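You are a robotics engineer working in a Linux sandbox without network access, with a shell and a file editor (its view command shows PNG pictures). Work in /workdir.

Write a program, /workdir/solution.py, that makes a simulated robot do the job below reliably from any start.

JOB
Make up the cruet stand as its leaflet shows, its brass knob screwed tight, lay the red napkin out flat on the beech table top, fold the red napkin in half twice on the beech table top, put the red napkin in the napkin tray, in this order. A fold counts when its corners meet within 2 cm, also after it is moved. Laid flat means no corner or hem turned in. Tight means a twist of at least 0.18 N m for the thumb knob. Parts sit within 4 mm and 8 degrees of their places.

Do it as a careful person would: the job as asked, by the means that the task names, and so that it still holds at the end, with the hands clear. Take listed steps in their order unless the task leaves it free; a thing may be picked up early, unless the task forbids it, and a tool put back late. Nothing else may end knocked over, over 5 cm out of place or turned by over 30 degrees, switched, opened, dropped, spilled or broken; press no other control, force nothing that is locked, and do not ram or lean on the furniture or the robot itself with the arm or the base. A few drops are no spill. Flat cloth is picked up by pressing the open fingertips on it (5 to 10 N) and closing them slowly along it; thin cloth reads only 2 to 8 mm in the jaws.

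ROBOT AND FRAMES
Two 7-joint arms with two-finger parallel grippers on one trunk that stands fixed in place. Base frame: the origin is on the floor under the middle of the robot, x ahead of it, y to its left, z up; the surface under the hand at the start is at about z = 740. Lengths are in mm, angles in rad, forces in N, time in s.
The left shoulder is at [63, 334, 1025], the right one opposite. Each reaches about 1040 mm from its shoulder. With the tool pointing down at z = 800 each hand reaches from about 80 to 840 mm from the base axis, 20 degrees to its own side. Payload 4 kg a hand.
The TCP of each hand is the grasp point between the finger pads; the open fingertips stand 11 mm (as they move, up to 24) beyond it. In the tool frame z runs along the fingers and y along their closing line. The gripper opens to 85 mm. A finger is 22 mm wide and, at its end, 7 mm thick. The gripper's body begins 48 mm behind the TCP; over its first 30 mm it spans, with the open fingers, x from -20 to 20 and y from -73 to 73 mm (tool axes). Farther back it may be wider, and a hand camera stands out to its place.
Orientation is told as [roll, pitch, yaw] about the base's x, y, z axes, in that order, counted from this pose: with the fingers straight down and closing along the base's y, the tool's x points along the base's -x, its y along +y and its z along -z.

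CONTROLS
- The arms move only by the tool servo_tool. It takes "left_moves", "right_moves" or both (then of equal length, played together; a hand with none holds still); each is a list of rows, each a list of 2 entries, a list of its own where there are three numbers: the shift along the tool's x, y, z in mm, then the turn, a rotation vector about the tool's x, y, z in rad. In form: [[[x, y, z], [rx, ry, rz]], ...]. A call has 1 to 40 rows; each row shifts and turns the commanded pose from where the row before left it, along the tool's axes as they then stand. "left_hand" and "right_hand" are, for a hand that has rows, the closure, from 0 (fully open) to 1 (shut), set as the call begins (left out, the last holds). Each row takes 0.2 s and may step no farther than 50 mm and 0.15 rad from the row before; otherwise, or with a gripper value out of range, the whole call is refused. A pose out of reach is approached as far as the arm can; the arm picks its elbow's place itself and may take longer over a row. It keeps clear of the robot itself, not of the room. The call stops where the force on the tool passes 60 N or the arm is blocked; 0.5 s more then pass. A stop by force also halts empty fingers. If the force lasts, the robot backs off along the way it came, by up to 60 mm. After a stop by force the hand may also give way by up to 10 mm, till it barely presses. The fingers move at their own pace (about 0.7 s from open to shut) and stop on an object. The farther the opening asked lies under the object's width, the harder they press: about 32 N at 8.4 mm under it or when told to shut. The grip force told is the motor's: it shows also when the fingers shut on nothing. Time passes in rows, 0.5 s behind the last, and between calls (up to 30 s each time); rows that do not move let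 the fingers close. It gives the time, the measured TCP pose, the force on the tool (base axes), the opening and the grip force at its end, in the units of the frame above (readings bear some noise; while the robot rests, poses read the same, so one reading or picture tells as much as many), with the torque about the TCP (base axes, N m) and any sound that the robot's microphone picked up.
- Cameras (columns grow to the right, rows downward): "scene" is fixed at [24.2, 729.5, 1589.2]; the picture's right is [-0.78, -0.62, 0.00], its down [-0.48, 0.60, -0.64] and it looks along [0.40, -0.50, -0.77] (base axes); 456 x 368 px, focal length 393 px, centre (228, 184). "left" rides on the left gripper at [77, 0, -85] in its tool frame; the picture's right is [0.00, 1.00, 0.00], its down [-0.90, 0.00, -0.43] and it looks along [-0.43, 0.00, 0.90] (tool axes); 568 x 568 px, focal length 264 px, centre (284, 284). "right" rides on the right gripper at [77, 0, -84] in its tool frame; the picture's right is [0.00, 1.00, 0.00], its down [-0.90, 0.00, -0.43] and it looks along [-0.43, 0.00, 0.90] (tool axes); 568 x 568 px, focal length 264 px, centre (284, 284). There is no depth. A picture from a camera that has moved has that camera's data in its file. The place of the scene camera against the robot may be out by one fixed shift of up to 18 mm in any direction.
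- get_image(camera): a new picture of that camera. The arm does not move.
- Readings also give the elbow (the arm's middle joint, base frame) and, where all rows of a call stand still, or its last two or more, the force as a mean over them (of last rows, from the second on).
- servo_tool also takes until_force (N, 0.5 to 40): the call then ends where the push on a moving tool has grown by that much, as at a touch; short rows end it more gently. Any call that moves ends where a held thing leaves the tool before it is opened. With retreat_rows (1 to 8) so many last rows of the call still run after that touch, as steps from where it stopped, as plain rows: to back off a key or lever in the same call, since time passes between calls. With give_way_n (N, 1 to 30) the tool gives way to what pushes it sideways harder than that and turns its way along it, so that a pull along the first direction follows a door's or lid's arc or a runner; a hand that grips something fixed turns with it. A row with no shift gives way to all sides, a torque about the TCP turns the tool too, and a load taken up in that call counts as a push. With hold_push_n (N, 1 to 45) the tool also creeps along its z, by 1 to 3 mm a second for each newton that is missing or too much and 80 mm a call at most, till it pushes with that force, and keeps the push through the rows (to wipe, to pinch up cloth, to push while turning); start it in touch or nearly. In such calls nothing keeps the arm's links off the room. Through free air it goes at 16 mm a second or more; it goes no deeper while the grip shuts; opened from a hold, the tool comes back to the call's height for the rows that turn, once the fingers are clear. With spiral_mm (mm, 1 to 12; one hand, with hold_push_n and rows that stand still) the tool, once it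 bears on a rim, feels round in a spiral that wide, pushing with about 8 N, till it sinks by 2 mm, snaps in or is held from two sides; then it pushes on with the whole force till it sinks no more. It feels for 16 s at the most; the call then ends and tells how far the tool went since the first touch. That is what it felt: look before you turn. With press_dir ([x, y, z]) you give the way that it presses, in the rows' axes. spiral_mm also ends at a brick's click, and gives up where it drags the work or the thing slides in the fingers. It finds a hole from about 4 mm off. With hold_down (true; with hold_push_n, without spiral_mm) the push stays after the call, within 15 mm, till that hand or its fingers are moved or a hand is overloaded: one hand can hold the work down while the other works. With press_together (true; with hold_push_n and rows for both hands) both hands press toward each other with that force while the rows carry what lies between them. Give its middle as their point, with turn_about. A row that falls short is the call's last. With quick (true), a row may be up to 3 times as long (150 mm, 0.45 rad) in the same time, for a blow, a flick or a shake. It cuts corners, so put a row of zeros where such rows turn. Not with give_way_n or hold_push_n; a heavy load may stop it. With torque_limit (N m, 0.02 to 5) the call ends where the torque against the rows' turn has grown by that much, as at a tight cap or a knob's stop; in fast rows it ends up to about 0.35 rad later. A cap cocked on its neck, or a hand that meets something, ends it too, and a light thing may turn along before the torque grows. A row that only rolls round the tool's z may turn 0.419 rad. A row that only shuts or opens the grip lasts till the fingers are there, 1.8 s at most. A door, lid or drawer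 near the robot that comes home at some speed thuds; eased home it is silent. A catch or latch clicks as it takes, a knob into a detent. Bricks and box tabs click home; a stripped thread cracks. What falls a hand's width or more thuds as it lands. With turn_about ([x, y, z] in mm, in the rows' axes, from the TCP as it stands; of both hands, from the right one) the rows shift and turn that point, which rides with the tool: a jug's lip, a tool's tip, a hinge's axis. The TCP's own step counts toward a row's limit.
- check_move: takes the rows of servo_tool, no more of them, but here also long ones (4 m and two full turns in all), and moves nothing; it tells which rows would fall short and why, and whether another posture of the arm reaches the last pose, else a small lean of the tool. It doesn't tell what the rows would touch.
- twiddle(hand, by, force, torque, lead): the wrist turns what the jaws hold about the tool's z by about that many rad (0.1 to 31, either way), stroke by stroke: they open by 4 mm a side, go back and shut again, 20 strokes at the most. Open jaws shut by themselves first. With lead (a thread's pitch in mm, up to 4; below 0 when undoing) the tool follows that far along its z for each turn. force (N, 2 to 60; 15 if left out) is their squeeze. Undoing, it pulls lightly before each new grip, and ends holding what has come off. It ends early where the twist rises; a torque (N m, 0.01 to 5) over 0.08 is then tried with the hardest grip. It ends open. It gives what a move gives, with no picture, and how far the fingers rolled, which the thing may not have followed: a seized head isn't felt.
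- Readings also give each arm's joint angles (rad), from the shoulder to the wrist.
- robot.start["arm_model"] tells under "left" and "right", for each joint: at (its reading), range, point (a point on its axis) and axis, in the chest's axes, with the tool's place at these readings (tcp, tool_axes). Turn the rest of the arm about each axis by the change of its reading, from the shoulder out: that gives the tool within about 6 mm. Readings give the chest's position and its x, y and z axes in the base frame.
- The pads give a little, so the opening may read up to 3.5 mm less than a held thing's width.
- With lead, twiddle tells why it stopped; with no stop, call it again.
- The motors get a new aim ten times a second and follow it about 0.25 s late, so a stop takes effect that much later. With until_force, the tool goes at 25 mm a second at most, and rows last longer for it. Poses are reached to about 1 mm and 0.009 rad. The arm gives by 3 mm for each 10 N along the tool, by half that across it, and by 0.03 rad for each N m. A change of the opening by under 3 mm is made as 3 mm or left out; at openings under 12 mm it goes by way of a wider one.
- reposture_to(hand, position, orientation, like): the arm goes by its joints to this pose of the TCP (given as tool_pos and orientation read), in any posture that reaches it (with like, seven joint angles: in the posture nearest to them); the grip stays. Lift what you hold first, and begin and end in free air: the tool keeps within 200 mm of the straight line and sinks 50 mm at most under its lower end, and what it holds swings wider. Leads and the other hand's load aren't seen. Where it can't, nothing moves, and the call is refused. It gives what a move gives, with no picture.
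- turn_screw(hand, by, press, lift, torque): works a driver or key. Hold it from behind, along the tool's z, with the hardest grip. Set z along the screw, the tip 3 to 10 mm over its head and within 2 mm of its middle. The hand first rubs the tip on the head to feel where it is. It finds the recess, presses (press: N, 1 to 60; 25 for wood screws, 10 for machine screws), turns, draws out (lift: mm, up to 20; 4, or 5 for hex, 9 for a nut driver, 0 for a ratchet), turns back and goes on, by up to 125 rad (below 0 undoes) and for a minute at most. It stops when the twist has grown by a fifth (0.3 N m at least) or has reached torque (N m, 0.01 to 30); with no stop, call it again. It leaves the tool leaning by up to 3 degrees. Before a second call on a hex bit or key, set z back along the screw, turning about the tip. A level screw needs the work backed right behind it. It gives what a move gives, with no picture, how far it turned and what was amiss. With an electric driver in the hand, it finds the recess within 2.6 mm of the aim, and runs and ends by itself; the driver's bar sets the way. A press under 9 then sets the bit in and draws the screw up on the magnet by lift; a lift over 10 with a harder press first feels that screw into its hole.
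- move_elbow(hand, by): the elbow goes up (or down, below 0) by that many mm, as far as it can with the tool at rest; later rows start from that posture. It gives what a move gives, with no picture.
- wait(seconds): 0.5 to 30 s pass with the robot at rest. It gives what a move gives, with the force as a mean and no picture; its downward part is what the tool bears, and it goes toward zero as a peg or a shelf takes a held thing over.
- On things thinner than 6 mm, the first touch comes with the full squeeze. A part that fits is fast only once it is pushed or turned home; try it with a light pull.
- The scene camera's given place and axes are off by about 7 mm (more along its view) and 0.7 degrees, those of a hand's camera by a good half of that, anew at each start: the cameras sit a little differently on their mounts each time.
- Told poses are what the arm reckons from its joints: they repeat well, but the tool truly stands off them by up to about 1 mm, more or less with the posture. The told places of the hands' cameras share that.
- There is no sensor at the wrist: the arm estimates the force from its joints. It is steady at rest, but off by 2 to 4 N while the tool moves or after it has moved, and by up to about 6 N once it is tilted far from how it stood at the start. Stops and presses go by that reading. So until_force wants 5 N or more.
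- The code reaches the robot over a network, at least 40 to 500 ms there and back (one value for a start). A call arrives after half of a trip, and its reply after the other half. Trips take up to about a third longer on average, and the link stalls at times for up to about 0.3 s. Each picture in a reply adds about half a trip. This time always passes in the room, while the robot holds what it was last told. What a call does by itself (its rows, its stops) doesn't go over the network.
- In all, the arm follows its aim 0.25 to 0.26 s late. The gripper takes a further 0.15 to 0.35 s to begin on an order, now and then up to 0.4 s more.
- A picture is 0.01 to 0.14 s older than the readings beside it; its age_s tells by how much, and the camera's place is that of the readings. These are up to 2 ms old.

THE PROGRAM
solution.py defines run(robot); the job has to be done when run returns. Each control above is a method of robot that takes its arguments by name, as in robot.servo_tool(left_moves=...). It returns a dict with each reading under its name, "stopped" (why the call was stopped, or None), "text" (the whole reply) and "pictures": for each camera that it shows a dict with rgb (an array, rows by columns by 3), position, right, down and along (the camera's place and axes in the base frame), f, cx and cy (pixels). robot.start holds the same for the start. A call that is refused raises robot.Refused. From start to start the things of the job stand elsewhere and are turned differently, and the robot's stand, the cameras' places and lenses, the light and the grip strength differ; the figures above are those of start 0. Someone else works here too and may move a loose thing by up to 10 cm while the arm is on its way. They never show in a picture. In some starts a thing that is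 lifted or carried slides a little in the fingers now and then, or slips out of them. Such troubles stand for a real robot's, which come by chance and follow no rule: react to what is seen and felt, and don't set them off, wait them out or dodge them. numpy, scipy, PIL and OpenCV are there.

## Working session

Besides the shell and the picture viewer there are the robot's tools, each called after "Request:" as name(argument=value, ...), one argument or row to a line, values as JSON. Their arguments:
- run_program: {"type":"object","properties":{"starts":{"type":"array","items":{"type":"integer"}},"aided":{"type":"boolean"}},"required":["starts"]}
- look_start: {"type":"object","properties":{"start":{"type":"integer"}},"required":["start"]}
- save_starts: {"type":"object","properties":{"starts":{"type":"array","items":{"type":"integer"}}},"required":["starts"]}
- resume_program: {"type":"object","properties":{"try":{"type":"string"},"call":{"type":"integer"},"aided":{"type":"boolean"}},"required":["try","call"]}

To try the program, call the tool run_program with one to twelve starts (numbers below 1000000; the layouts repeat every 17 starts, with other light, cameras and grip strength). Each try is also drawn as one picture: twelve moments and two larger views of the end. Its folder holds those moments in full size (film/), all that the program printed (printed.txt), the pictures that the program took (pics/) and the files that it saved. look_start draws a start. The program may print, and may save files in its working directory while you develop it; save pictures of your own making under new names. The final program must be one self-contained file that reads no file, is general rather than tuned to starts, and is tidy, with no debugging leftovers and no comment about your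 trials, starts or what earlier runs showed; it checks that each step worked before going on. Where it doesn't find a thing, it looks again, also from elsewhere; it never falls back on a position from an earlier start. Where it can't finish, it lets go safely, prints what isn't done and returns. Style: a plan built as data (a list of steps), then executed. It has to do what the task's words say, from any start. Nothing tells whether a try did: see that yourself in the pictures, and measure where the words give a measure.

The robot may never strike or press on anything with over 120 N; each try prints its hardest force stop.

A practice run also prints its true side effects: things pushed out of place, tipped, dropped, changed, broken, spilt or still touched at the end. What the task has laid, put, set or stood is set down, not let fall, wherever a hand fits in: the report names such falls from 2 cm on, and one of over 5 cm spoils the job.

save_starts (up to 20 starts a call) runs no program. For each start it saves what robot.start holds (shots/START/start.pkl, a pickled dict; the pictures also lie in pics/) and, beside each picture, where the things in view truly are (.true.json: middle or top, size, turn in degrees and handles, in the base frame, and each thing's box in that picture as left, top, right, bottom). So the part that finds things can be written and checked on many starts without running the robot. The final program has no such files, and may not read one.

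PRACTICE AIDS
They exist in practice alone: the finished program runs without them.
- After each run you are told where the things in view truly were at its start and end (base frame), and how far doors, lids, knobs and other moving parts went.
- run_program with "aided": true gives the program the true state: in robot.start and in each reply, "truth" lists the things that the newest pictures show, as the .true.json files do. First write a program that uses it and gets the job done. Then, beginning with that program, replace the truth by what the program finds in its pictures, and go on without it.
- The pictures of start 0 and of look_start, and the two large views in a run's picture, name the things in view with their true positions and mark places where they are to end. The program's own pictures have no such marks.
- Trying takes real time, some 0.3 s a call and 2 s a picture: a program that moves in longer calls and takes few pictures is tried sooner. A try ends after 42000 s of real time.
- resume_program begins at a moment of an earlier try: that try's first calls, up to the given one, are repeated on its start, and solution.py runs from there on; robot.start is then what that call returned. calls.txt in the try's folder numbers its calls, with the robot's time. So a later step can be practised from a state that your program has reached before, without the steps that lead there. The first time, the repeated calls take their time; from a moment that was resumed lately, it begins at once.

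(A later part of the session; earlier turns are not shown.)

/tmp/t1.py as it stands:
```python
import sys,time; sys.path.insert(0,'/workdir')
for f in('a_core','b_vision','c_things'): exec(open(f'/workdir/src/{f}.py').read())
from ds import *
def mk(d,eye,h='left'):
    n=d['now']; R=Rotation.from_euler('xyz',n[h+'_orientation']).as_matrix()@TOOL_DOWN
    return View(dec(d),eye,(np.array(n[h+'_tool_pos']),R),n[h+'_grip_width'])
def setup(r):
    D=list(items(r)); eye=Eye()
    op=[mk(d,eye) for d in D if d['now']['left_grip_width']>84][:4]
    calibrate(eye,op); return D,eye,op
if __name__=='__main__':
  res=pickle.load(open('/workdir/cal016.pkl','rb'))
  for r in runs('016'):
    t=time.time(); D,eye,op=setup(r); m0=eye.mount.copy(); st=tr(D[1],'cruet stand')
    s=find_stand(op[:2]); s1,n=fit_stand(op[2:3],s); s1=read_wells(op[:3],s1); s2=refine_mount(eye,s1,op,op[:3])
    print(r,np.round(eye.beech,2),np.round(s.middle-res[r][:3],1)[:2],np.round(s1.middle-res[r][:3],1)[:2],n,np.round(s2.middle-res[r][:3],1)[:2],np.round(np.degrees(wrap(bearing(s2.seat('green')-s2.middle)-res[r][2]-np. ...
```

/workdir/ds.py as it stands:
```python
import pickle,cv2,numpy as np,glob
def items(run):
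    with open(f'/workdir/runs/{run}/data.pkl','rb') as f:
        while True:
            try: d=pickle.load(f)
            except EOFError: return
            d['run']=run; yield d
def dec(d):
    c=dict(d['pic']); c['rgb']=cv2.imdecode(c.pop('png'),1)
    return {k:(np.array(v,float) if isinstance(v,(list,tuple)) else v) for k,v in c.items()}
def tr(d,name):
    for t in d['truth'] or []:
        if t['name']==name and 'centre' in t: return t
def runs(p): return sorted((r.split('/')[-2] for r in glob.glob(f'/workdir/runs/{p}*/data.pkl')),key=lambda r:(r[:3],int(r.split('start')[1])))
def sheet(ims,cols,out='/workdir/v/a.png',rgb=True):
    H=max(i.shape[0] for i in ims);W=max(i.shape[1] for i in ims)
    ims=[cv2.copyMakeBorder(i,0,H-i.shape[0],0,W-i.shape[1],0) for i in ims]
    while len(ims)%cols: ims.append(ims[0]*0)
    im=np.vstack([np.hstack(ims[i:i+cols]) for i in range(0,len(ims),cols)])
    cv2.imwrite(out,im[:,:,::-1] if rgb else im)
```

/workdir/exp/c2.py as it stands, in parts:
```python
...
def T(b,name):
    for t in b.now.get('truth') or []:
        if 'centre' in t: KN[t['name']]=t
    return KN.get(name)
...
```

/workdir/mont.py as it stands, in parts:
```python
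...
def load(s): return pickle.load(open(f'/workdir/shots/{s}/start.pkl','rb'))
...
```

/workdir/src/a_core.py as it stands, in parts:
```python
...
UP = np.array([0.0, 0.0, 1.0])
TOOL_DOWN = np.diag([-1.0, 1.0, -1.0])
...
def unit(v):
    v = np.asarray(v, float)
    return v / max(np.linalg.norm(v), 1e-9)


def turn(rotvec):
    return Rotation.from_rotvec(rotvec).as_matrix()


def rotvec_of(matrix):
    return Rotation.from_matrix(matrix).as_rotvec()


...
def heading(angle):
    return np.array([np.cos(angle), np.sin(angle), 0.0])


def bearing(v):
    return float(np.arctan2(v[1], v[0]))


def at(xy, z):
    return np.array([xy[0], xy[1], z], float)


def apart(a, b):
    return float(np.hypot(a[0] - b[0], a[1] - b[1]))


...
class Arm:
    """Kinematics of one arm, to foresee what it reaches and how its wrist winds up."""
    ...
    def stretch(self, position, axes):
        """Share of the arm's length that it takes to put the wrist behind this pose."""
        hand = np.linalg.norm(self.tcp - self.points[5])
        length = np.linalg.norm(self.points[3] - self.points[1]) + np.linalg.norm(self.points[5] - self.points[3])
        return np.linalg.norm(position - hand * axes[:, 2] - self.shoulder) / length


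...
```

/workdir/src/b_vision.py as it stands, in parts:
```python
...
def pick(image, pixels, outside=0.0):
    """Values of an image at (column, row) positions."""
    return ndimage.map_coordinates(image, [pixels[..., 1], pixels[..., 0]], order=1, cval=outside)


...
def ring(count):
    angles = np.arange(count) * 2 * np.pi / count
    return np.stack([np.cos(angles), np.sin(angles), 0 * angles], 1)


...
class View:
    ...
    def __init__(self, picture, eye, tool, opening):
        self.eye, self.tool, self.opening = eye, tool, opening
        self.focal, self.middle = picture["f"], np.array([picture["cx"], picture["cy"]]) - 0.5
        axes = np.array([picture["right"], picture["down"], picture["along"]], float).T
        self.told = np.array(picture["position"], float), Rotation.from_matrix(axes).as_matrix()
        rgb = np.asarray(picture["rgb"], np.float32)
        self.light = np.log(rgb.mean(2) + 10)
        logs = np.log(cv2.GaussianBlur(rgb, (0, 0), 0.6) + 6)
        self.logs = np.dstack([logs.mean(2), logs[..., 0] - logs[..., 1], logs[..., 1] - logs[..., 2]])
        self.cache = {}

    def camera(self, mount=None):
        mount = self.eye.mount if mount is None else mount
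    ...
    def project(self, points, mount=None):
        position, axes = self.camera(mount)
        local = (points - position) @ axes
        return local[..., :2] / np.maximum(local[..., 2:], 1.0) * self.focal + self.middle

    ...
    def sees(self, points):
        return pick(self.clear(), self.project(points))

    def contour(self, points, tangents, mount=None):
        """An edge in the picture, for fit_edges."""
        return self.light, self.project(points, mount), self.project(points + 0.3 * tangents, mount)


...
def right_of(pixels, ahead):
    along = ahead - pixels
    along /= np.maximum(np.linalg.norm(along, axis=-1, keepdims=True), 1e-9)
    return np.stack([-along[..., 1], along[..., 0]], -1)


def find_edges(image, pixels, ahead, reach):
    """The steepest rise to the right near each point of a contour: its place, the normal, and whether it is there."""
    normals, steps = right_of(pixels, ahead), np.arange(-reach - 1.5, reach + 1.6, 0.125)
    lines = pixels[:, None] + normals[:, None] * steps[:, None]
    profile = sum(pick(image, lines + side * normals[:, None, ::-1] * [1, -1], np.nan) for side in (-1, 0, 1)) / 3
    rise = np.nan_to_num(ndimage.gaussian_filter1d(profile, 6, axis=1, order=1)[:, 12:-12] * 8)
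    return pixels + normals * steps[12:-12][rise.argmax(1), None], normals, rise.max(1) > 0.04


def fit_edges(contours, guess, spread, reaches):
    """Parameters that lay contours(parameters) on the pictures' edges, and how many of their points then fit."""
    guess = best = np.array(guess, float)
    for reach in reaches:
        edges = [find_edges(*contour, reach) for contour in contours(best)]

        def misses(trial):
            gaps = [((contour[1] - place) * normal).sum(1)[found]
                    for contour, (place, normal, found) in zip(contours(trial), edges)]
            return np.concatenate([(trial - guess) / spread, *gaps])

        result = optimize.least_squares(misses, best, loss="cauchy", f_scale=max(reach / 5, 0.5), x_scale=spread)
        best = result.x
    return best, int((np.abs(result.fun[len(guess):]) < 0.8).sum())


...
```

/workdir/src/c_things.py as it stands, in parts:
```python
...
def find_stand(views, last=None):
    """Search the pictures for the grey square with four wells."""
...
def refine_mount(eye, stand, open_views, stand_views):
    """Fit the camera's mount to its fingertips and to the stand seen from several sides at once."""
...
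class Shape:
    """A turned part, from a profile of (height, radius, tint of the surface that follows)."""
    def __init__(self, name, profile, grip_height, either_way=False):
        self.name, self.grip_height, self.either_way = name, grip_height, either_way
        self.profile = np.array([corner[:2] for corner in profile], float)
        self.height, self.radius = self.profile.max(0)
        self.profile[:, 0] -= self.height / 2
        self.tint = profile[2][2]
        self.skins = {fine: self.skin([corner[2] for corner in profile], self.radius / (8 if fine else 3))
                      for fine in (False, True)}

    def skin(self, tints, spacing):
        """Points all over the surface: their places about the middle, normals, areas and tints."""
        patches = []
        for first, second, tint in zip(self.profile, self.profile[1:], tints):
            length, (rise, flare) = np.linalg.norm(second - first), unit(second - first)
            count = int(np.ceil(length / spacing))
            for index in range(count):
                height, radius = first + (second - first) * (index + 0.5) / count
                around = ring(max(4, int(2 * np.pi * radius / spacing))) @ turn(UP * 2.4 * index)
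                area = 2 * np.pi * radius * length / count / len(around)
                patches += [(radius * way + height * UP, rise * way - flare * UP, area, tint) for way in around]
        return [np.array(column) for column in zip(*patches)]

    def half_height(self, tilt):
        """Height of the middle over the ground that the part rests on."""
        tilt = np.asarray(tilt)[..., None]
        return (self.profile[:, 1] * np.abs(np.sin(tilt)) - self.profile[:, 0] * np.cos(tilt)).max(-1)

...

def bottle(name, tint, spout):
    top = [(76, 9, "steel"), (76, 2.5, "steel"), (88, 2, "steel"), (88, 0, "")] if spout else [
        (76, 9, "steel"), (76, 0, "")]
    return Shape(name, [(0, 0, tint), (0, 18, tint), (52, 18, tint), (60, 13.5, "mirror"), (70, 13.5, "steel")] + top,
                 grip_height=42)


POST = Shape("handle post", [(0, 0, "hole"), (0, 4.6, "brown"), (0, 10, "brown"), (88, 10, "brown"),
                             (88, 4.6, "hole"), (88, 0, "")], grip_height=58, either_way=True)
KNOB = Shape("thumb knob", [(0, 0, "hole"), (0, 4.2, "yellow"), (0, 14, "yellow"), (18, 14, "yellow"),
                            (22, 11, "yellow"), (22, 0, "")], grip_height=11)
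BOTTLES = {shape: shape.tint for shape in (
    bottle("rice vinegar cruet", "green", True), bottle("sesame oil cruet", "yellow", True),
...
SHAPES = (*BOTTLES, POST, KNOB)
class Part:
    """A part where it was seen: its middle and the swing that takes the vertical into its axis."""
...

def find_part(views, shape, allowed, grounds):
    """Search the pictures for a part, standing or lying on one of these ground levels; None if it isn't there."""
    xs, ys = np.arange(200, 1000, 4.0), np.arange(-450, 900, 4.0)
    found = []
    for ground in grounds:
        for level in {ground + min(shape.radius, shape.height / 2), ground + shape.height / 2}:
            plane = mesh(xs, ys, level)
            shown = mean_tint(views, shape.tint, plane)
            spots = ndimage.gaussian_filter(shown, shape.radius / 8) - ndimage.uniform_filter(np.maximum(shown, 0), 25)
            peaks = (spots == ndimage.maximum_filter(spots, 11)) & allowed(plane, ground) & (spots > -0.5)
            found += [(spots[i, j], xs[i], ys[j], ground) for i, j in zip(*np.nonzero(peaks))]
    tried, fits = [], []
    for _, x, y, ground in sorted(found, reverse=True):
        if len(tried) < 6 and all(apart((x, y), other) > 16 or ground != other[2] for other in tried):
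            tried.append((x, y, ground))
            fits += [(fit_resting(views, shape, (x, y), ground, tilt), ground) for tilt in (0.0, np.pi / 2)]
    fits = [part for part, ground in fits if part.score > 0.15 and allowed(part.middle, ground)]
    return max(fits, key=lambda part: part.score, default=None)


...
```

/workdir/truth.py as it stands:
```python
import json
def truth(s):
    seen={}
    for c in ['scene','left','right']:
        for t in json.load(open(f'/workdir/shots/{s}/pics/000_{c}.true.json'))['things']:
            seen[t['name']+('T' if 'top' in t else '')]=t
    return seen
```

View /workdir/v/a.png

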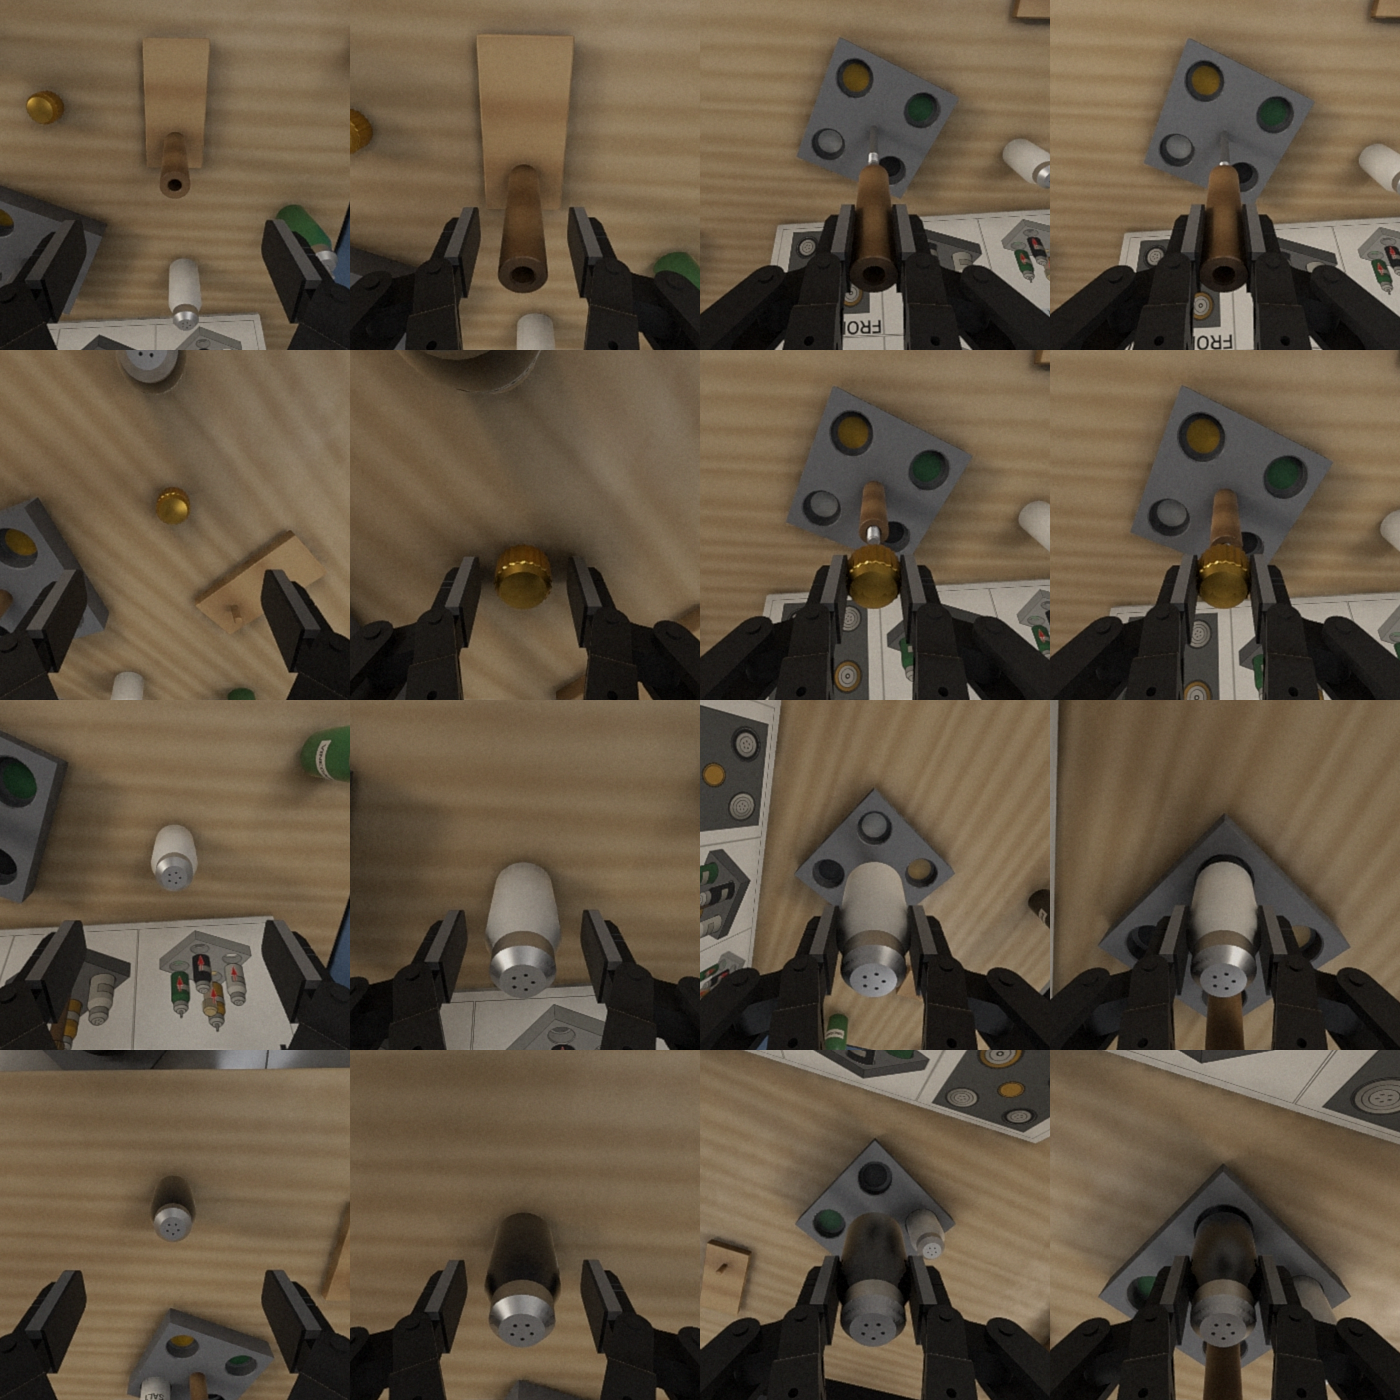

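```bash
cd /workdir && cat > /tmp/v2.py <<'E'
import sys; sys.path.insert(0,'/tmp')
from t1 import *
for r in runs('016'):
    seq={}
    for d in items(r):
        tag,name=d['tag'].split(':'); t=tr(d,name)
        if t and tag in('round','shut','lifted','carry','aimed'):
            n=d['now']; R=Rotation.from_euler('xyz',n['left_orientation']).as_matrix()@TOOL_DOWN
            seq.setdefault(name,[]).append((tag,np.round(R.T@(np.array(t['centre'])-n['left_tool_pos']),1).tolist(),t['tilt']))
    for name,s in seq.items():
        P=np.array([x[1] for x in s[1:]])
        if np.ptp(P,axis=0).max()>1.6 or max(x[2] for x in s)>2: print(r,name,s)
print([k for k in t]); print(t)
E
python3 /tmp/v2.py
```

```text
016_start1 pepper shaker [('round', [-0.0, -0.1, 21.8], 0), ('shut', [0.3, -0.2, 22.4], 0), ('lifted', [0.5, 0.0, 23.3], 0), ('carry', [-0.4, -0.4, 20.8], 0), ('aimed', [0.8, 0.1, 22.6], 0)]
016_start2 pepper shaker [('round', [-0.1, 0.1, 21.6], 0), ('shut', [-0.0, 0.2, 21.8], 0), ('lifted', [0.7, 0.1, 21.7], 0), ('carry', [-0.4, -0.4, 21.9], 0), ('aimed', [-0.3, -0.9, 24.6], 0)]
016_start5 handle post [('round', [0.6, -0.1, 30.2], 0), ('shut', [0.4, -0.1, 30.1], 0), ('lifted', [0.3, 0.0, 30.1], 0), ('carry', [-1.3, -0.5, 29.7], 1), ('aimed', [-2.3, 0.4, 30.3], 1)]
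016_start7 sesame oil cruet [('round', [0.0, 0.4, 15.7], 0), ('shut', [0.1, 0.3, 16.2], 0), ('lifted', [-0.2, 0.0, 16.2], 0), ('carry', [-1.8, -0.7, 17.4], 0), ('aimed', [-0.1, -0.4, 16.9], 0)]
016_start7 rice vinegar cruet [('round', [-0.4, -0.0, 16.2], 0), ('shut', [-0.3, -0.1, 16.3], 0), ('lifted', [-0.0, -0.5, 16.9], 0), ('carry', [-0.2, -0.2, 21.2], 0), ('aimed', [-0.4, -0.7, 20.5], 0)]
016_start9 rice vinegar cruet [('round', [0.3, 0.2, 15.6], 0), ('shut', [0.2, 1.2, 15.5], 0), ('lifted', [0.5, 0.2, 15.7], 0), ('carry', [-0.6, -0.7, 16.0], 1), ('aimed', [0.6, -0.9, 15.2], 1)]
016_start11 thumb knob [('round', [94.1, 1.9, 14.7], 0), ('shut', [94.0, 1.9, 14.8], 0), ('lifted', [94.3, 1.8, 45.3], 0)]
016_start12 salt shaker [('round', [-0.1, 0.1, 21.6], 0), ('shut', [0.0, 0.4, 21.7], 0), ('lifted', [-0.9, 0.3, 22.2], 0), ('carry', [-68.9, -197.9, 202.3], 90), ('aimed', [-117.0, -334.1, 218.8], 90)]
['name', 'centre', 'size', 'yaw', 'tilt', 'foot_top_z']
{'name': 'cruet stand', 'centre': [590.0, 251.0, 803.0], 'size': [136.0, 136.0, 126.0], 'yaw': -155.0, 'tilt': 0, 'foot_top_z': [740.0, 866.0]}
```

```bash
cd /workdir && python3 - <<'E'
import re
p='src/b_vision.py'; s=open(p).read()
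old=s[s.index('def find_edges'):s.index('def fit_edges')]
new='''def find_edges(image, pixels, ahead, reach):
    """The steepest edge near each point of a contour: its place, the normal, and whether it is there at all.

    In a grey image only a rise to the right counts; in a stack of channels any change does."""
    normals, steps = right_of(pixels, ahead), np.arange(-reach - 1.5, reach + 1.6, 0.125)
    lines = pixels[:, None] + normals[:, None] * steps[:, None]

    def slope(channel):
        profile = sum(pick(channel, lines + side * normals[:, None, ::-1] * [1, -1], np.nan) for side in (-1, 0, 1))
        return np.nan_to_num(ndimage.gaussian_filter1d(profile / 3, 6, axis=1, order=1)[:, 12:-12] * 8)

    rise = slope(image) if image.ndim == 2 else np.linalg.norm([slope(channel) for channel in image], axis=0)
    return pixels + normals * steps[12:-12][rise.argmax(1), None], normals, rise.max(1) > 0.04


'''
s=s.replace(old,new)
s=s.replace('''    def contour(self, points, tangents, mount=None):
        """An edge in the picture, for fit_edges."""
        return self.light, self.project(points, mount), self.project(points + 0.3 * tangents, mount)
''','''    def contour(self, points, tangents, mount=None, coloured=False):
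        """An edge in the picture, for fit_edges."""
        image = self.channels if coloured else self.light
        return image, self.project(points, mount), self.project(points + 0.3 * tangents, mount)
''')
s=s.replace('''        self.cache = {}

    def camera''','''        self.channels = np.array([self.light, 1.5 * self.logs[..., 1], self.logs[..., 2]])
        self.cache = {}

    def camera''')
open(p,'w').write(s)
p='src/c_things.py'; s=open(p).read()
s=s.replace('''        self.tint = profile[2][2]
        self.skins = {fine: self.skin([corner[2] for corner in profile], self.radius / (8 if fine else 3))
                      for fine in (False, True)}

    def skin(self, tints, spacing):''','''        self.tints, self.tint = [corner[2] for corner in profile], profile[2][2]
        self.skins = {fine: self.skin(self.radius / (6 if fine else 3)) for fine in (False, True)}

    def skin(self, spacing):''')
s=s.replace("self.profile[1:], tints):\n            length","self.profile[1:], self.tints):\n            length")
s=s.replace('''    def half_height(self, tilt):''','''    def outline(self, eye):
        """Points on the edges that show from a place in the part's own axes, and the edges' directions there."""
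        slopes = [unit(step) for step in np.diff(self.profile, axis=0)]
        around, points, tangents = ring(40), [], []
        for index, (height, radius) in enumerate(self.profile[1:-1]):
            rim = radius * around + height * UP
            rays = (eye - rim) / np.linalg.norm(eye - rim, axis=1, keepdims=True)
            facing = [((rise * around - flare * UP) * rays).sum(1) for rise, flare in slopes[index:index + 2]]
            shows = (np.maximum(*facing) > 0.15) & (radius > 4)
            shows &= (np.minimum(*facing) < -0.05) | (self.tints[index] != self.tints[index + 1])
            points += list(rim[shows])
            tangents += list(np.cross(UP, around[shows]))
        for first, second, (rise, flare) in zip(self.profile, self.profile[1:], slopes):
            if rise > 0.5 and first[1] > 4:
                cosine = (first[1] + flare * (eye[2] - first[0]) / rise) / max(np.hypot(*eye[:2]), 1e-6)
                for side in (-1, 1) if abs(cosine) < 1 else ():
                    way = heading(bearing(eye) + side * np.arccos(cosine))
                    for height, radius in np.linspace(first, second, int((second - first)[0] / 4) + 2)[1:-1]:
                        points.append(radius * way + height * UP)
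                        tangents.append(flare * way + rise * UP)
        return np.array(points), np.array(tangents)

    def half_height(self, tilt):''')
s=s.replace('''def find_part(''','''def fit_outline(views, part, frame, spread, reaches=(6, 3, 2)):
    """Lay a part's outline on the pictures' edges; `spread` is how far it may shift along and tip about `frame`."""
    axes, outlines = turn(part.swing), []
    for view in views:
        points, tangents = part.shape.outline((view.camera()[0] - part.middle) @ axes)
        shown = view.sees(part.middle + points @ axes.T) > 0.9
        outlines.append((view, points[shown] @ axes.T, tangents[shown] @ axes.T))

    def contours(change):
        middle, tip = part.middle + frame @ change[:3], turn(frame[:, :2] @ change[3:])
        return [view.contour(middle + points @ tip.T, tangents @ tip.T, coloured=True)
                for view, points, tangents in outlines]

    change, fitting = fit_edges(contours, np.zeros(5), np.array(spread, float), reaches)
    share = fitting / max(sum(len(points) for _, points, _ in outlines), 20)
    swing = rotvec_of(turn(frame[:, :2] @ change[3:]) @ axes)
    return Part(part.shape, part.middle + frame @ change[:3], swing, share)


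def find_part(''')
open(p,'w').write(s)
E
cat > /tmp/t4.py <<'E'
import sys; sys.path.insert(0,'/tmp')
from t1 import *
SH={s.name:s for s in SHAPES}; res={}; ims=[]
rng=np.random.default_rng(0)
for r in runs('016'):
    D,eye,op=setup(r); s=find_stand(op[:2]); s=refine_mount(eye,s,op,op[:3])
    for d in D:
        tag,name=d['tag'].split(':'); t=tr(d,name)
        if t and name in SH and tag in('over','round','lifted','carry','aimed') and t['tilt']<5:
            sh=SH[name]; v=mk(d,eye); c=np.array(t['centre'])
            if apart(c,v.tool[0])>10: continue
            if tag in('over','round'):
                c[2]=(752 if sh is POST else 740)+sh.height/2
                p=fit_outline([v],Part(sh,c+np.r_[rng.uniform(-2,2,2),0]),np.eye(3),[5,5,.01,1e-4,1e-4])
            else:
                p=fit_outline([v],Part(sh,c+v.tool[1]@[rng.uniform(-1,1),0,rng.uniform(-4,2)]),v.tool[1],[1.5,.7,5,.005,.03],(8,4,2))
            res.setdefault((name,tag),[]).append(np.r_[v.tool[1].T@(p.middle-c),np.degrees(p.tilt),p.score])
            if r in('016_start3','016_start6') and tag in('round','carry'):
                im=dec(d)['rgb'].copy(); im=cv2.resize(im,None,fx=2,fy=2,interpolation=cv2.INTER_CUBIC); A=turn(p.swing)
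                P,_=sh.outline((v.camera()[0]-p.middle)@A); P=p.middle+P@A.T
                for q in v.project(P[v.sees(P)>.9]): cv2.circle(im,(int(q[0]*2+1),int(q[1]*2+1)),1,(0,255,255),-1)
                ims.append(im[420:840,450:690])
np.set_printoptions(suppress=True,precision=2,linewidth=160)
for k,a in res.items():
    a=np.array(a); print(k,len(a),a.mean(0),a.std(0),np.abs(a[:,:3]).max(0),a[:,4].min().round(2))
sheet(ims,8)
E
time python3 /tmp/t4.py
```

```text
('handle post', 'over') 12 [-0.64 -0.1  -0.    0.    0.79] [0.53 0.6  0.   0.   0.08] [1.83 1.03 0.01] 0.62
('handle post', 'round') 12 [-0.89 -0.02 -0.    0.    0.86] [0.46 0.6  0.   0.   0.06] [1.84 1.03 0.01] 0.76
('handle post', 'lifted') 12 [-1.89  0.14  0.83  0.93  0.85] [1.22 0.6  0.91 1.76 0.11] [5.3  1.25 2.15] 0.49
('handle post', 'carry') 12 [-1.25 -0.09  0.55  0.49  0.89] [0.65 0.47 0.67 0.21 0.04] [2.53 1.04 1.57] 0.79
('handle post', 'aimed') 12 [-1.24  0.05  0.47  0.49  0.92] [0.68 0.53 0.71 0.26 0.05] [2.45 1.15 1.78] 0.82
('thumb knob', 'over') 9 [ 0.26 -0.05  0.    0.    0.48] [0.88 0.47 0.   0.   0.06] [1.67 0.85 0.01] 0.42
('thumb knob', 'round') 8 [-0.75 -0.02  0.    0.    0.49] [1.07 0.6  0.   0.   0.07] [1.87 0.95 0.01] 0.38
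('thumb knob', 'lifted') 8 [-4.97 -0.01  5.94  0.04  0.98] [0.62 0.38 0.63 0.01 0.02] [5.92 0.61 6.88] 0.96
('thumb knob', 'carry') 8 [-4.58  0.07  4.92  0.06  0.91] [1.93 0.14 3.16 0.05 0.15] [6.18 0.26 6.71] 0.54
('thumb knob', 'aimed') 8 [-3.66  0.34  3.7   0.07  0.79] [1.64 0.36 3.39 0.03 0.08] [5.43 1.17 6.19] 0.67
('salt shaker', 'over') 12 [-1.16  0.13 -0.    0.    0.8 ] [0.67 0.49 0.   0.   0.04] [2.54 0.9  0.01] 0.72
('salt shaker', 'round') 12 [-1.77  0.1   0.    0.    0.57] [0.47 0.53 0.01 0.   0.07] [2.56 0.93 0.02] 0.4
('salt shaker', 'lifted') 12 [-0.64  0.26 -1.45  1.01  0.66] [1.83 0.58 2.66 1.94 0.07] [5.13 1.21 9.9 ] 0.54
('pepper shaker', 'over') 12 [-1.12  0.    0.    0.    0.66] [0.59 0.64 0.   0.   0.04] [2.03 1.2  0.01] 0.57
('pepper shaker', 'round') 12 [-1.89  0.06 -0.    0.    0.62] [0.44 0.59 0.01 0.   0.06] [2.35 1.06 0.01] 0.53
('pepper shaker', 'lifted') 12 [-1.79 -0.03  0.11  0.62  0.73] [0.8  0.58 0.43 1.33 0.08] [3.31 1.18 0.97] 0.52
('pepper shaker', 'carry') 12 [-1.61  0.18  0.15  0.47  0.71] [0.54 0.59 0.52 0.27 0.04] [2.83 1.26 0.92] 0.63
('pepper shaker', 'aimed') 12 [ 0.    0.05 -0.76  1.88  0.65] [1.41 0.69 0.7  1.78 0.05] [2.27 1.49 2.39] 0.57
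('sesame oil cruet', 'over') 12 [-1.18  0.09 -0.    0.    0.72] [0.59 0.27 0.   0.   0.08] [2.28 0.65 0.01] 0.54
('sesame oil cruet', 'round') 12 [-1.83  0.12 -0.    0.    0.59] [0.62 0.26 0.01 0.   0.07] [2.72 0.53 0.01] 0.45
('sesame oil cruet', 'lifted') 12 [-1.48  0.27 -0.35  0.37  0.66] [0.9  0.5  0.72 0.16 0.05] [2.5  1.34 1.75] 0.57
('sesame oil cruet', 'carry') 12 [-1.52  0.05 -0.62  0.59  0.68] [0.5  0.79 0.87 0.46 0.03] [2.36 1.4  2.25] 0.64
('sesame oil cruet', 'aimed') 12 [-1.01  0.18 -1.21  0.46  0.71] [0.51 0.79 0.58 0.24 0.04] [1.69 1.55 2.45] 0.67
('rice vinegar cruet', 'over') 12 [-1.06  0.11  0.    0.    0.66] [0.77 0.64 0.   0.   0.05] [2.39 1.24 0.01] 0.6
('rice vinegar cruet', 'round') 12 [-1.78  0.15 -0.    0.    0.59] [0.59 0.64 0.   0.   0.08] [2.98 1.07 0.01] 0.42
('rice vinegar cruet', 'lifted') 12 [-1.87  0.07  0.09  0.26  0.71] [0.56 0.61 0.33 0.14 0.04] [3.1  1.48 0.54] 0.61
('rice vinegar cruet', 'carry') 12 [-1.44  0.3  -0.24  0.3   0.65] [0.73 0.53 0.36 0.26 0.03] [2.37 1.31 0.98] 0.61
('rice vinegar cruet', 'aimed') 12 [-0.95  0.39 -0.94  0.56  0.7 ] [0.74 0.43 0.77 0.3  0.04] [2.16 0.93 2.41] 0.65
('salt shaker', 'carry') 10 [-1.18 -0.26 -0.62  0.52  0.64] [0.68 0.7  0.76 0.31 0.06] [2.58 1.59 1.99] 0.57
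('salt shaker', 'aimed') 10 [-1.18  0.04 -0.58  0.68  0.69] [0.65 0.59 0.52 0.26 0.03] [1.96 1.01 1.47] 0.66
real	0m23.152s
user	0m22.662s
sys	0m0.674s
```

View /workdir/v/a.png

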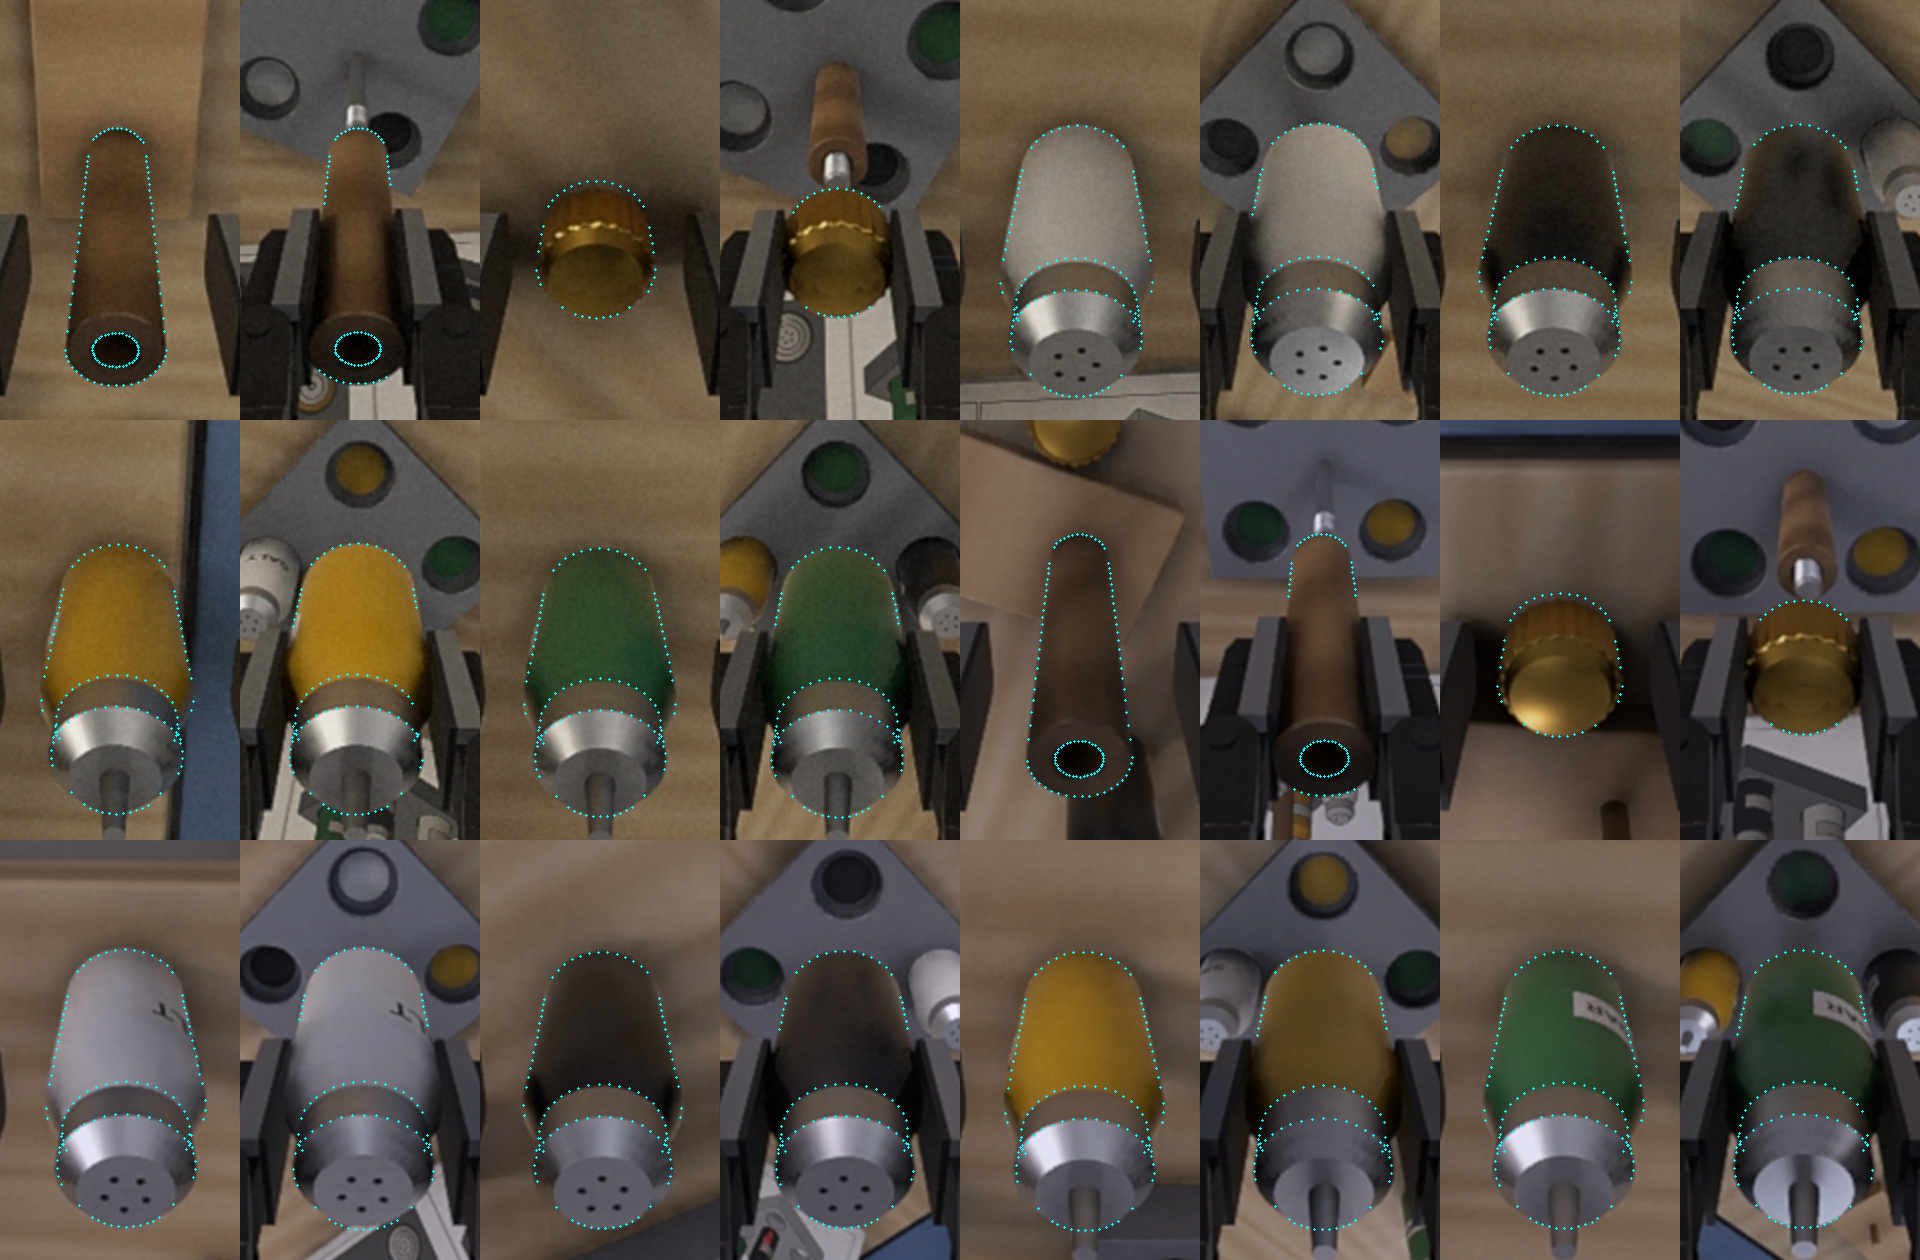

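```bash
cd /workdir && cat > /tmp/t5.py <<'E'
import sys; sys.path.insert(0,'/tmp')
from t1 import *
SH={s.name:s for s in SHAPES}; obs={}
for r in runs('016'):
    D,eye,op=setup(r); s=find_stand(op[:2]); s=refine_mount(eye,s,op,op[:3])
    for d in D:
        tag,name=d['tag'].split(':'); t=tr(d,name)
        if t and name in SH and tag in('over','round','shut') and t['tilt']<5:
            sh=SH[name]; v=mk(d,eye); c=np.array(t['centre'])
            if apart(c,v.tool[0])>10: continue
            c[2]=(752 if sh is POST else 740)
            obs.setdefault(name,[]).append((tag,v,c))
np.set_printoptions(suppress=True,precision=2,linewidth=160)
# per ring: free (h, r) and tool-x offset
def ringfit(name,h,r,arc,reach=(4,3,2)):
    for tags in (('over',),('round',)):
        O=[o for o in obs[name] if o[0] in tags]
        def cs(x):
            out=[]
            for _,v,c in O:
                a=bearing(v.camera()[0]-c)+np.radians(arc); w=np.c_[np.cos(a),np.sin(a),0*a]
                out.append(v.contour(c+h*UP+x[0]*w+x[1]*v.tool[1][:,0],np.cross(UP,w),coloured=True))
            return out
        x,n=fit_edges(cs,[r,0],np.array([3,3.]),reach); print(name,h,r,tags,'r,dx',x,n,len(O)*len(arc))
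near=np.arange(-70,71,7.); full=np.arange(0,360,12.); far=np.arange(100,261,8.)
ringfit('handle post',0,10,near); ringfit('handle post',88,4.6,full,(6,3,2)); ringfit('handle post',88,10,far,(6,3,2))
for n in('salt shaker','rice vinegar cruet','pepper shaker'):
    ringfit(n,0,18,near); ringfit(n,60,13.5,near,(6,3,2)); ringfit(n,70,13.5,near,(6,3,2)); ringfit(n,76,9,full,(6,3,2))
ringfit('thumb knob',0,13,near); ringfit('thumb knob',22,11,far); ringfit('thumb knob',18,13,near)
E
time python3 /tmp/t5.py
```

```text
handle post 0 10 ('over',) r,dx [ 9.63 -0.27] 185 252
handle post 0 10 ('round',) r,dx [ 9.88 -0.8 ] 155 252
handle post 88 4.6 ('over',) r,dx [ 4.26 -0.31] 242 360
handle post 88 4.6 ('round',) r,dx [ 4.41 -0.73] 180 360
handle post 88 10 ('over',) r,dx [ 9.91 -0.56] 168 252
handle post 88 10 ('round',) r,dx [ 9.83 -1.27] 131 252
salt shaker 0 18 ('over',) r,dx [18.27 -1.36] 180 252
salt shaker 0 18 ('round',) r,dx [18.48 -2.03] 149 252
salt shaker 60 13.5 ('over',) r,dx [13.48 -1.55] 153 252
salt shaker 60 13.5 ('round',) r,dx [14.14 -3.57] 129 252
salt shaker 70 13.5 ('over',) r,dx [12.94  2.63] 156 252
salt shaker 70 13.5 ('round',) r,dx [14.21 -2.84] 116 252
salt shaker 76 9 ('over',) r,dx [ 9.12 -1.04] 189 360
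salt shaker 76 9 ('round',) r,dx [ 9.21 -1.74] 175 360
rice vinegar cruet 0 18 ('over',) r,dx [13.7   3.56] 110 252
rice vinegar cruet 0 18 ('round',) r,dx [18.05 -1.47] 123 252
rice vinegar cruet 60 13.5 ('over',) r,dx [11.9   0.64] 131 252
rice vinegar cruet 60 13.5 ('round',) r,dx [14.48 -3.38] 122 252
rice vinegar cruet 70 13.5 ('over',) r,dx [10.97  5.41] 127 252
rice vinegar cruet 70 13.5 ('round',) r,dx [14.52 -2.93] 112 252
rice vinegar cruet 76 9 ('over',) r,dx [ 9.18 -1.38] 134 360
rice vinegar cruet 76 9 ('round',) r,dx [ 9.17 -1.55] 128 360
pepper shaker 0 18 ('over',) r,dx [15.58  1.35] 162 252
pepper shaker 0 18 ('round',) r,dx [17.63 -1.31] 144 252
pepper shaker 60 13.5 ('over',) r,dx [12.49 -0.21] 119 252
pepper shaker 60 13.5 ('round',) r,dx [14.88 -4.05] 127 252
pepper shaker 70 13.5 ('over',) r,dx [11.28  4.89] 127 252
pepper shaker 70 13.5 ('round',) r,dx [14.4  -3.05] 135 252
pepper shaker 76 9 ('over',) r,dx [ 8.99 -1.  ] 175 360
pepper shaker 76 9 ('round',) r,dx [ 9.2  -1.81] 156 360
thumb knob 0 13 ('over',) r,dx [13.08 -0.47] 134 189
thumb knob 0 13 ('round',) r,dx [14.02 -1.83] 118 168
thumb knob 22 11 ('over',) r,dx [13.06  1.79] 150 189
thumb knob 22 11 ('round',) r,dx [11.08  0.99] 113 168
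thumb knob 18 13 ('over',) r,dx [14.14 -4.42] 108 189
thumb knob 18 13 ('round',) r,dx [13.16  1.17] 84 168
real	0m18.139s
user	0m16.560s
sys	0m1.776s
```

```bash
cd /workdir && cat > /tmp/t5.py <<'E'
import sys; sys.path.insert(0,'/tmp')
from t1 import *
SH={s.name:s for s in SHAPES}; obs={}
for r in runs('016'):
    D,eye,op=setup(r); s=find_stand(op[:2]); s=refine_mount(eye,s,op,op[:3])
    for d in D:
        tag,name=d['tag'].split(':'); t=tr(d,name)
        if t and name in SH and tag in('over','round','carry') and t['tilt']<1:
            sh=SH[name]; v=mk(d,eye); c=np.array(t['centre'])
            if apart(c,v.tool[0])>10: continue
            if tag!='carry': c[2]=(752 if sh is POST else 740)+sh.height/2
            obs.setdefault('bottle' if sh in BOTTLES else name,[]).append((tag,v,c-UP*sh.height/2))
np.set_printoptions(suppress=True,precision=2,linewidth=160)
def go(name,prof):
    for it in range(2):
        sh=Shape('x',prof,0); P0=sh.profile+[sh.height/2,0]; items_=[]
        for _,v,c in obs[name]:
            P,T=sh.outline(v.camera()[0]-c-UP*sh.height/2); P=P+UP*sh.height/2; k=v.sees(c+P)>.9; P,T=P[k],T[k]
            hr=np.c_[P[:,2],np.hypot(P[:,0],P[:,1])]; W=np.zeros((len(P),len(P0)))
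            for j,q in enumerate(hr):
                best=9e9
                for i in range(len(P0)-1):
                    e=P0[i+1]-P0[i]; t=np.clip((q-P0[i])@e/(e@e),0,1); dd=np.linalg.norm(P0[i]+t*e-q)
                    if dd<best: best=dd; W[j]=0; W[j,i]=1-t; W[j,i+1]=t
            items_.append((v,c,P[:,:2]/hr[:,1:],T,W))
        def cs(x):
            Q=x[:-1].reshape(-1,2); return [v.contour(c+np.c_[w*(W@Q[:,1])[:,None],W@Q[:,0]]+x[-1]*v.tool[1][:,0],T,coloured=True) for v,c,w,T,W in items_]
        x,n=fit_edges(cs,np.r_[P0.ravel(),0],np.r_[np.full(P0.size,0.5),1e-3],(6,4,3,2) if it==0 else (3,2))
        print(name,x[:-1].reshape(-1,2).round(1).tolist(),n,sum(len(i[2]) for i in items_))
        prof=[(a,b,p[2]) for (a,b),p in zip(x[:-1].reshape(-1,2),prof)]
go('handle post',[(0, 0, "hole"), (0, 4.4, "brown"), (0, 10, "brown"), (88, 10, "brown"),(88, 4.4, "hole"), (88, 0, "")])
go('bottle',[(0, 0, 'a'), (0, 18, 'a'), (52, 18, 'a'), (60, 13.5, "mirror"), (70, 13.5, "steel"),(76, 9, "top"), (76, 0, "")])
go('thumb knob',[(0, 0, "hole"), (0, 4.2, "yellow"), (0, 13.3, "yellow"), (17, 13.3, "yellow"),(22, 11, "yellow"), (22, 0, "")])
E
time python3 /tmp/t5.py
```

```text
handle post [[0.0, 0.0], [0.0, 4.4], [0.7, 9.5], [88.8, 9.9], [88.6, 4.4], [88.0, 0.0]] 1809 3441
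handle post [[0.0, 0.0], [0.0, 4.4], [0.8, 9.5], [88.9, 9.9], [88.6, 4.4], [88.0, 0.0]] 1807 3444
bottle [[0.0, 0.0], [3.4, 17.8], [53.2, 17.6], [63.5, 13.7], [71.9, 13.5], [77.3, 9.0], [76.0, 0.0]] 8197 18163
bottle [[0.0, 0.0], [3.3, 17.8], [49.3, 17.7], [63.0, 13.5], [71.9, 13.5], [77.3, 9.0], [76.0, 0.0]] 8025 17241
thumb knob [[0.0, 0.0], [0.0, 4.2], [1.8, 13.3], [19.5, 13.0], [21.4, 10.9], [22.0, 0.0]] 522 815
thumb knob [[0.0, 0.0], [0.0, 4.2], [1.8, 13.3], [18.3, 13.0], [21.4, 10.9], [22.0, 0.0]] 507 791
real	0m32.244s
user	0m38.758s
sys	0m1.850s
```

```bash
cd /workdir && python3 - <<'E'
p='src/c_things.py'; s=open(p).read()
old=s[s.index('def bottle('):s.index('BOTTLES = {')]
new='''def bottle(name, tint, spout):
    body = [(0, 0, tint), (0, 15.5, tint), (2.6, 17.8, tint), (52, 17.8, tint), (62.2, 13.5, "mirror"),
            (71, 13.5, "steel"), (76.4, 9, "steel")]
    top = [(76.4, 2.5, "steel"), (88, 2, "steel"), (88, 0, "")] if spout else [(76.4, 0, "")]
    return Shape(name, body + top, grip_height=48)


POST = Shape("handle post", [(0, 0, "hole"), (0, 4.4, "brown"), (0, 9.8, "brown"), (88, 9.8, "brown"),
                             (88, 4.4, "hole"), (88, 0, "")], grip_height=62, either_way=True)
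KNOB = Shape("thumb knob", [(0, 0, "hole"), (0, 4.2, "yellow"), (0, 12.2, "yellow"), (1, 13.2, "yellow"),
                            (18, 13.2, "yellow"), (21.2, 10.9, "yellow"), (21.2, 0, "")], grip_height=11)
'''
s=s.replace(old,new); open(p,'w').write(s)
E
cat > /tmp/t6.py <<'E'
import sys; sys.path.insert(0,'/tmp')
from t1 import *
from truth import truth
for s in range(17):
    S=pickle.load(open(f'/workdir/shots/{s}/start.pkl','rb')); A=Arm(S['arm_model']['left'],np.array(S['chest position'])); T=truth(s)
    c=np.array(T['cruet stand']['centre']); y=np.radians(T['cruet stand']['yaw']); tb=T['beech table topT']['top']
    st=lambda p,z: A.stretch(at(p,z),TOOL_DOWN)
    wells=max(st(c+55*heading(y+np.pi/4+i*np.pi/2),900) for i in range(4))
    P=[T[x.name]['centre'] for x in SHAPES if x.name in T]
    print(s,tb[:2],c[:2],'post %.2f wells %.2f'%(st(c,960),wells),'parts %.2f'%max(st(p,900) for p in P),'x',min(p[0] for p in P),max(p[0] for p in P),'y',min(p[1] for p in P),max(p[1] for p in P),'u',min(p[0] for p in P)-tb[0],max(p[0] for p in P)-tb[0],'v',min(p[1] for p in P)-tb[1],max(p[1] for p in P)-tb[1],len(P))
print(st([745,300],983),st([600,100],1090),st([600,470],1090))
E
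python3 /tmp/t6.py
```

```text
0 [648.0, 100.0] [625. 358.] post 0.83 wells 0.87 parts 0.69 x 344.0 487.0 y 288.0 585.0 u -304.0 -161.0 v 188.0 485.0 6
1 [698.0, 50.0] [659. 187.] post 0.91 wells 0.95 parts 0.78 x 402.0 589.0 y 120.0 456.0 u -296.0 -109.0 v 70.0 406.0 6
2 [648.0, 100.0] [568. 281.] post 0.77 wells 0.81 parts 0.78 x 351.0 576.0 y 174.0 579.0 u -297.0 -72.0 v 74.0 479.0 6
3 [598.0, 100.0] [580. 233.] post 0.79 wells 0.82 parts 0.80 x 351.0 618.0 y 205.0 575.0 u -247.0 20.0 v 105.0 475.0 6
4 [598.0, 50.0] [565. 253.] post 0.77 wells 0.81 parts 0.61 x 279.0 468.0 y 207.0 537.0 u -319.0 -130.0 v 157.0 487.0 6
5 [648.0, 0.0] [660. 368.] post 0.88 wells 0.93 parts 0.94 x 306.0 703.0 y 91.0 410.0 u -342.0 55.0 v 91.0 410.0 6
6 [648.0, -50.0] [614. 238.] post 0.83 wells 0.86 parts 0.80 x 335.0 530.0 y 38.0 398.0 u -313.0 -118.0 v 88.0 448.0 6
7 [698.0, 50.0] [691. 426.] post 0.93 wells 0.97 parts 0.84 x 400.0 642.0 y 147.0 485.0 u -298.0 -56.0 v 97.0 435.0 6
8 [748.0, 0.0] [722. 333.] post 0.96 wells 0.99 parts 0.85 x 462.0 605.0 y 94.0 414.0 u -286.0 -143.0 v 94.0 414.0 6
9 [698.0, -50.0] [713. 286.] post 0.95 wells 0.99 parts 0.94 x 389.0 661.0 y 15.0 411.0 u -309.0 -37.0 v 65.0 461.0 6
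10 [648.0, -50.0] [633. 317.] post 0.85 wells 0.87 parts 0.78 x 339.0 556.0 y 1.0 390.0 u -309.0 -92.0 v 51.0 440.0 6
11 [598.0, 0.0] [611. 259.] post 0.83 wells 0.87 parts 0.81 x 321.0 563.0 y 85.0 446.0 u -277.0 -35.0 v 85.0 446.0 6
12 [598.0, 0.0] [590. 251.] post 0.80 wells 0.84 parts 0.63 x 319.0 467.0 y 64.0 480.0 u -279.0 -131.0 v 64.0 480.0 6
13 [698.0, 100.0] [671. 417.] post 0.90 wells 0.93 parts 0.81 x 404.0 585.0 y 174.0 589.0 u -294.0 -113.0 v 74.0 489.0 6
14 [698.0, -50.0] [667. 110.] post 0.94 wells 0.97 parts 0.79 x 444.0 612.0 y 38.0 392.0 u -254.0 -86.0 v 88.0 442.0 6
15 [648.0, 50.0] [669. 289.] post 0.89 wells 0.93 parts 0.80 x 355.0 603.0 y 169.0 541.0 u -293.0 -45.0 v 119.0 491.0 6
16 [748.0, -100.0] [702. 249.] post 0.94 wells 0.98 parts 0.89 x 431.0 634.0 y 38.0 331.0 u -317.0 -114.0 v 138.0 431.0 6
1.0014933207090708 0.9496935425051262 0.9124849959800602
```

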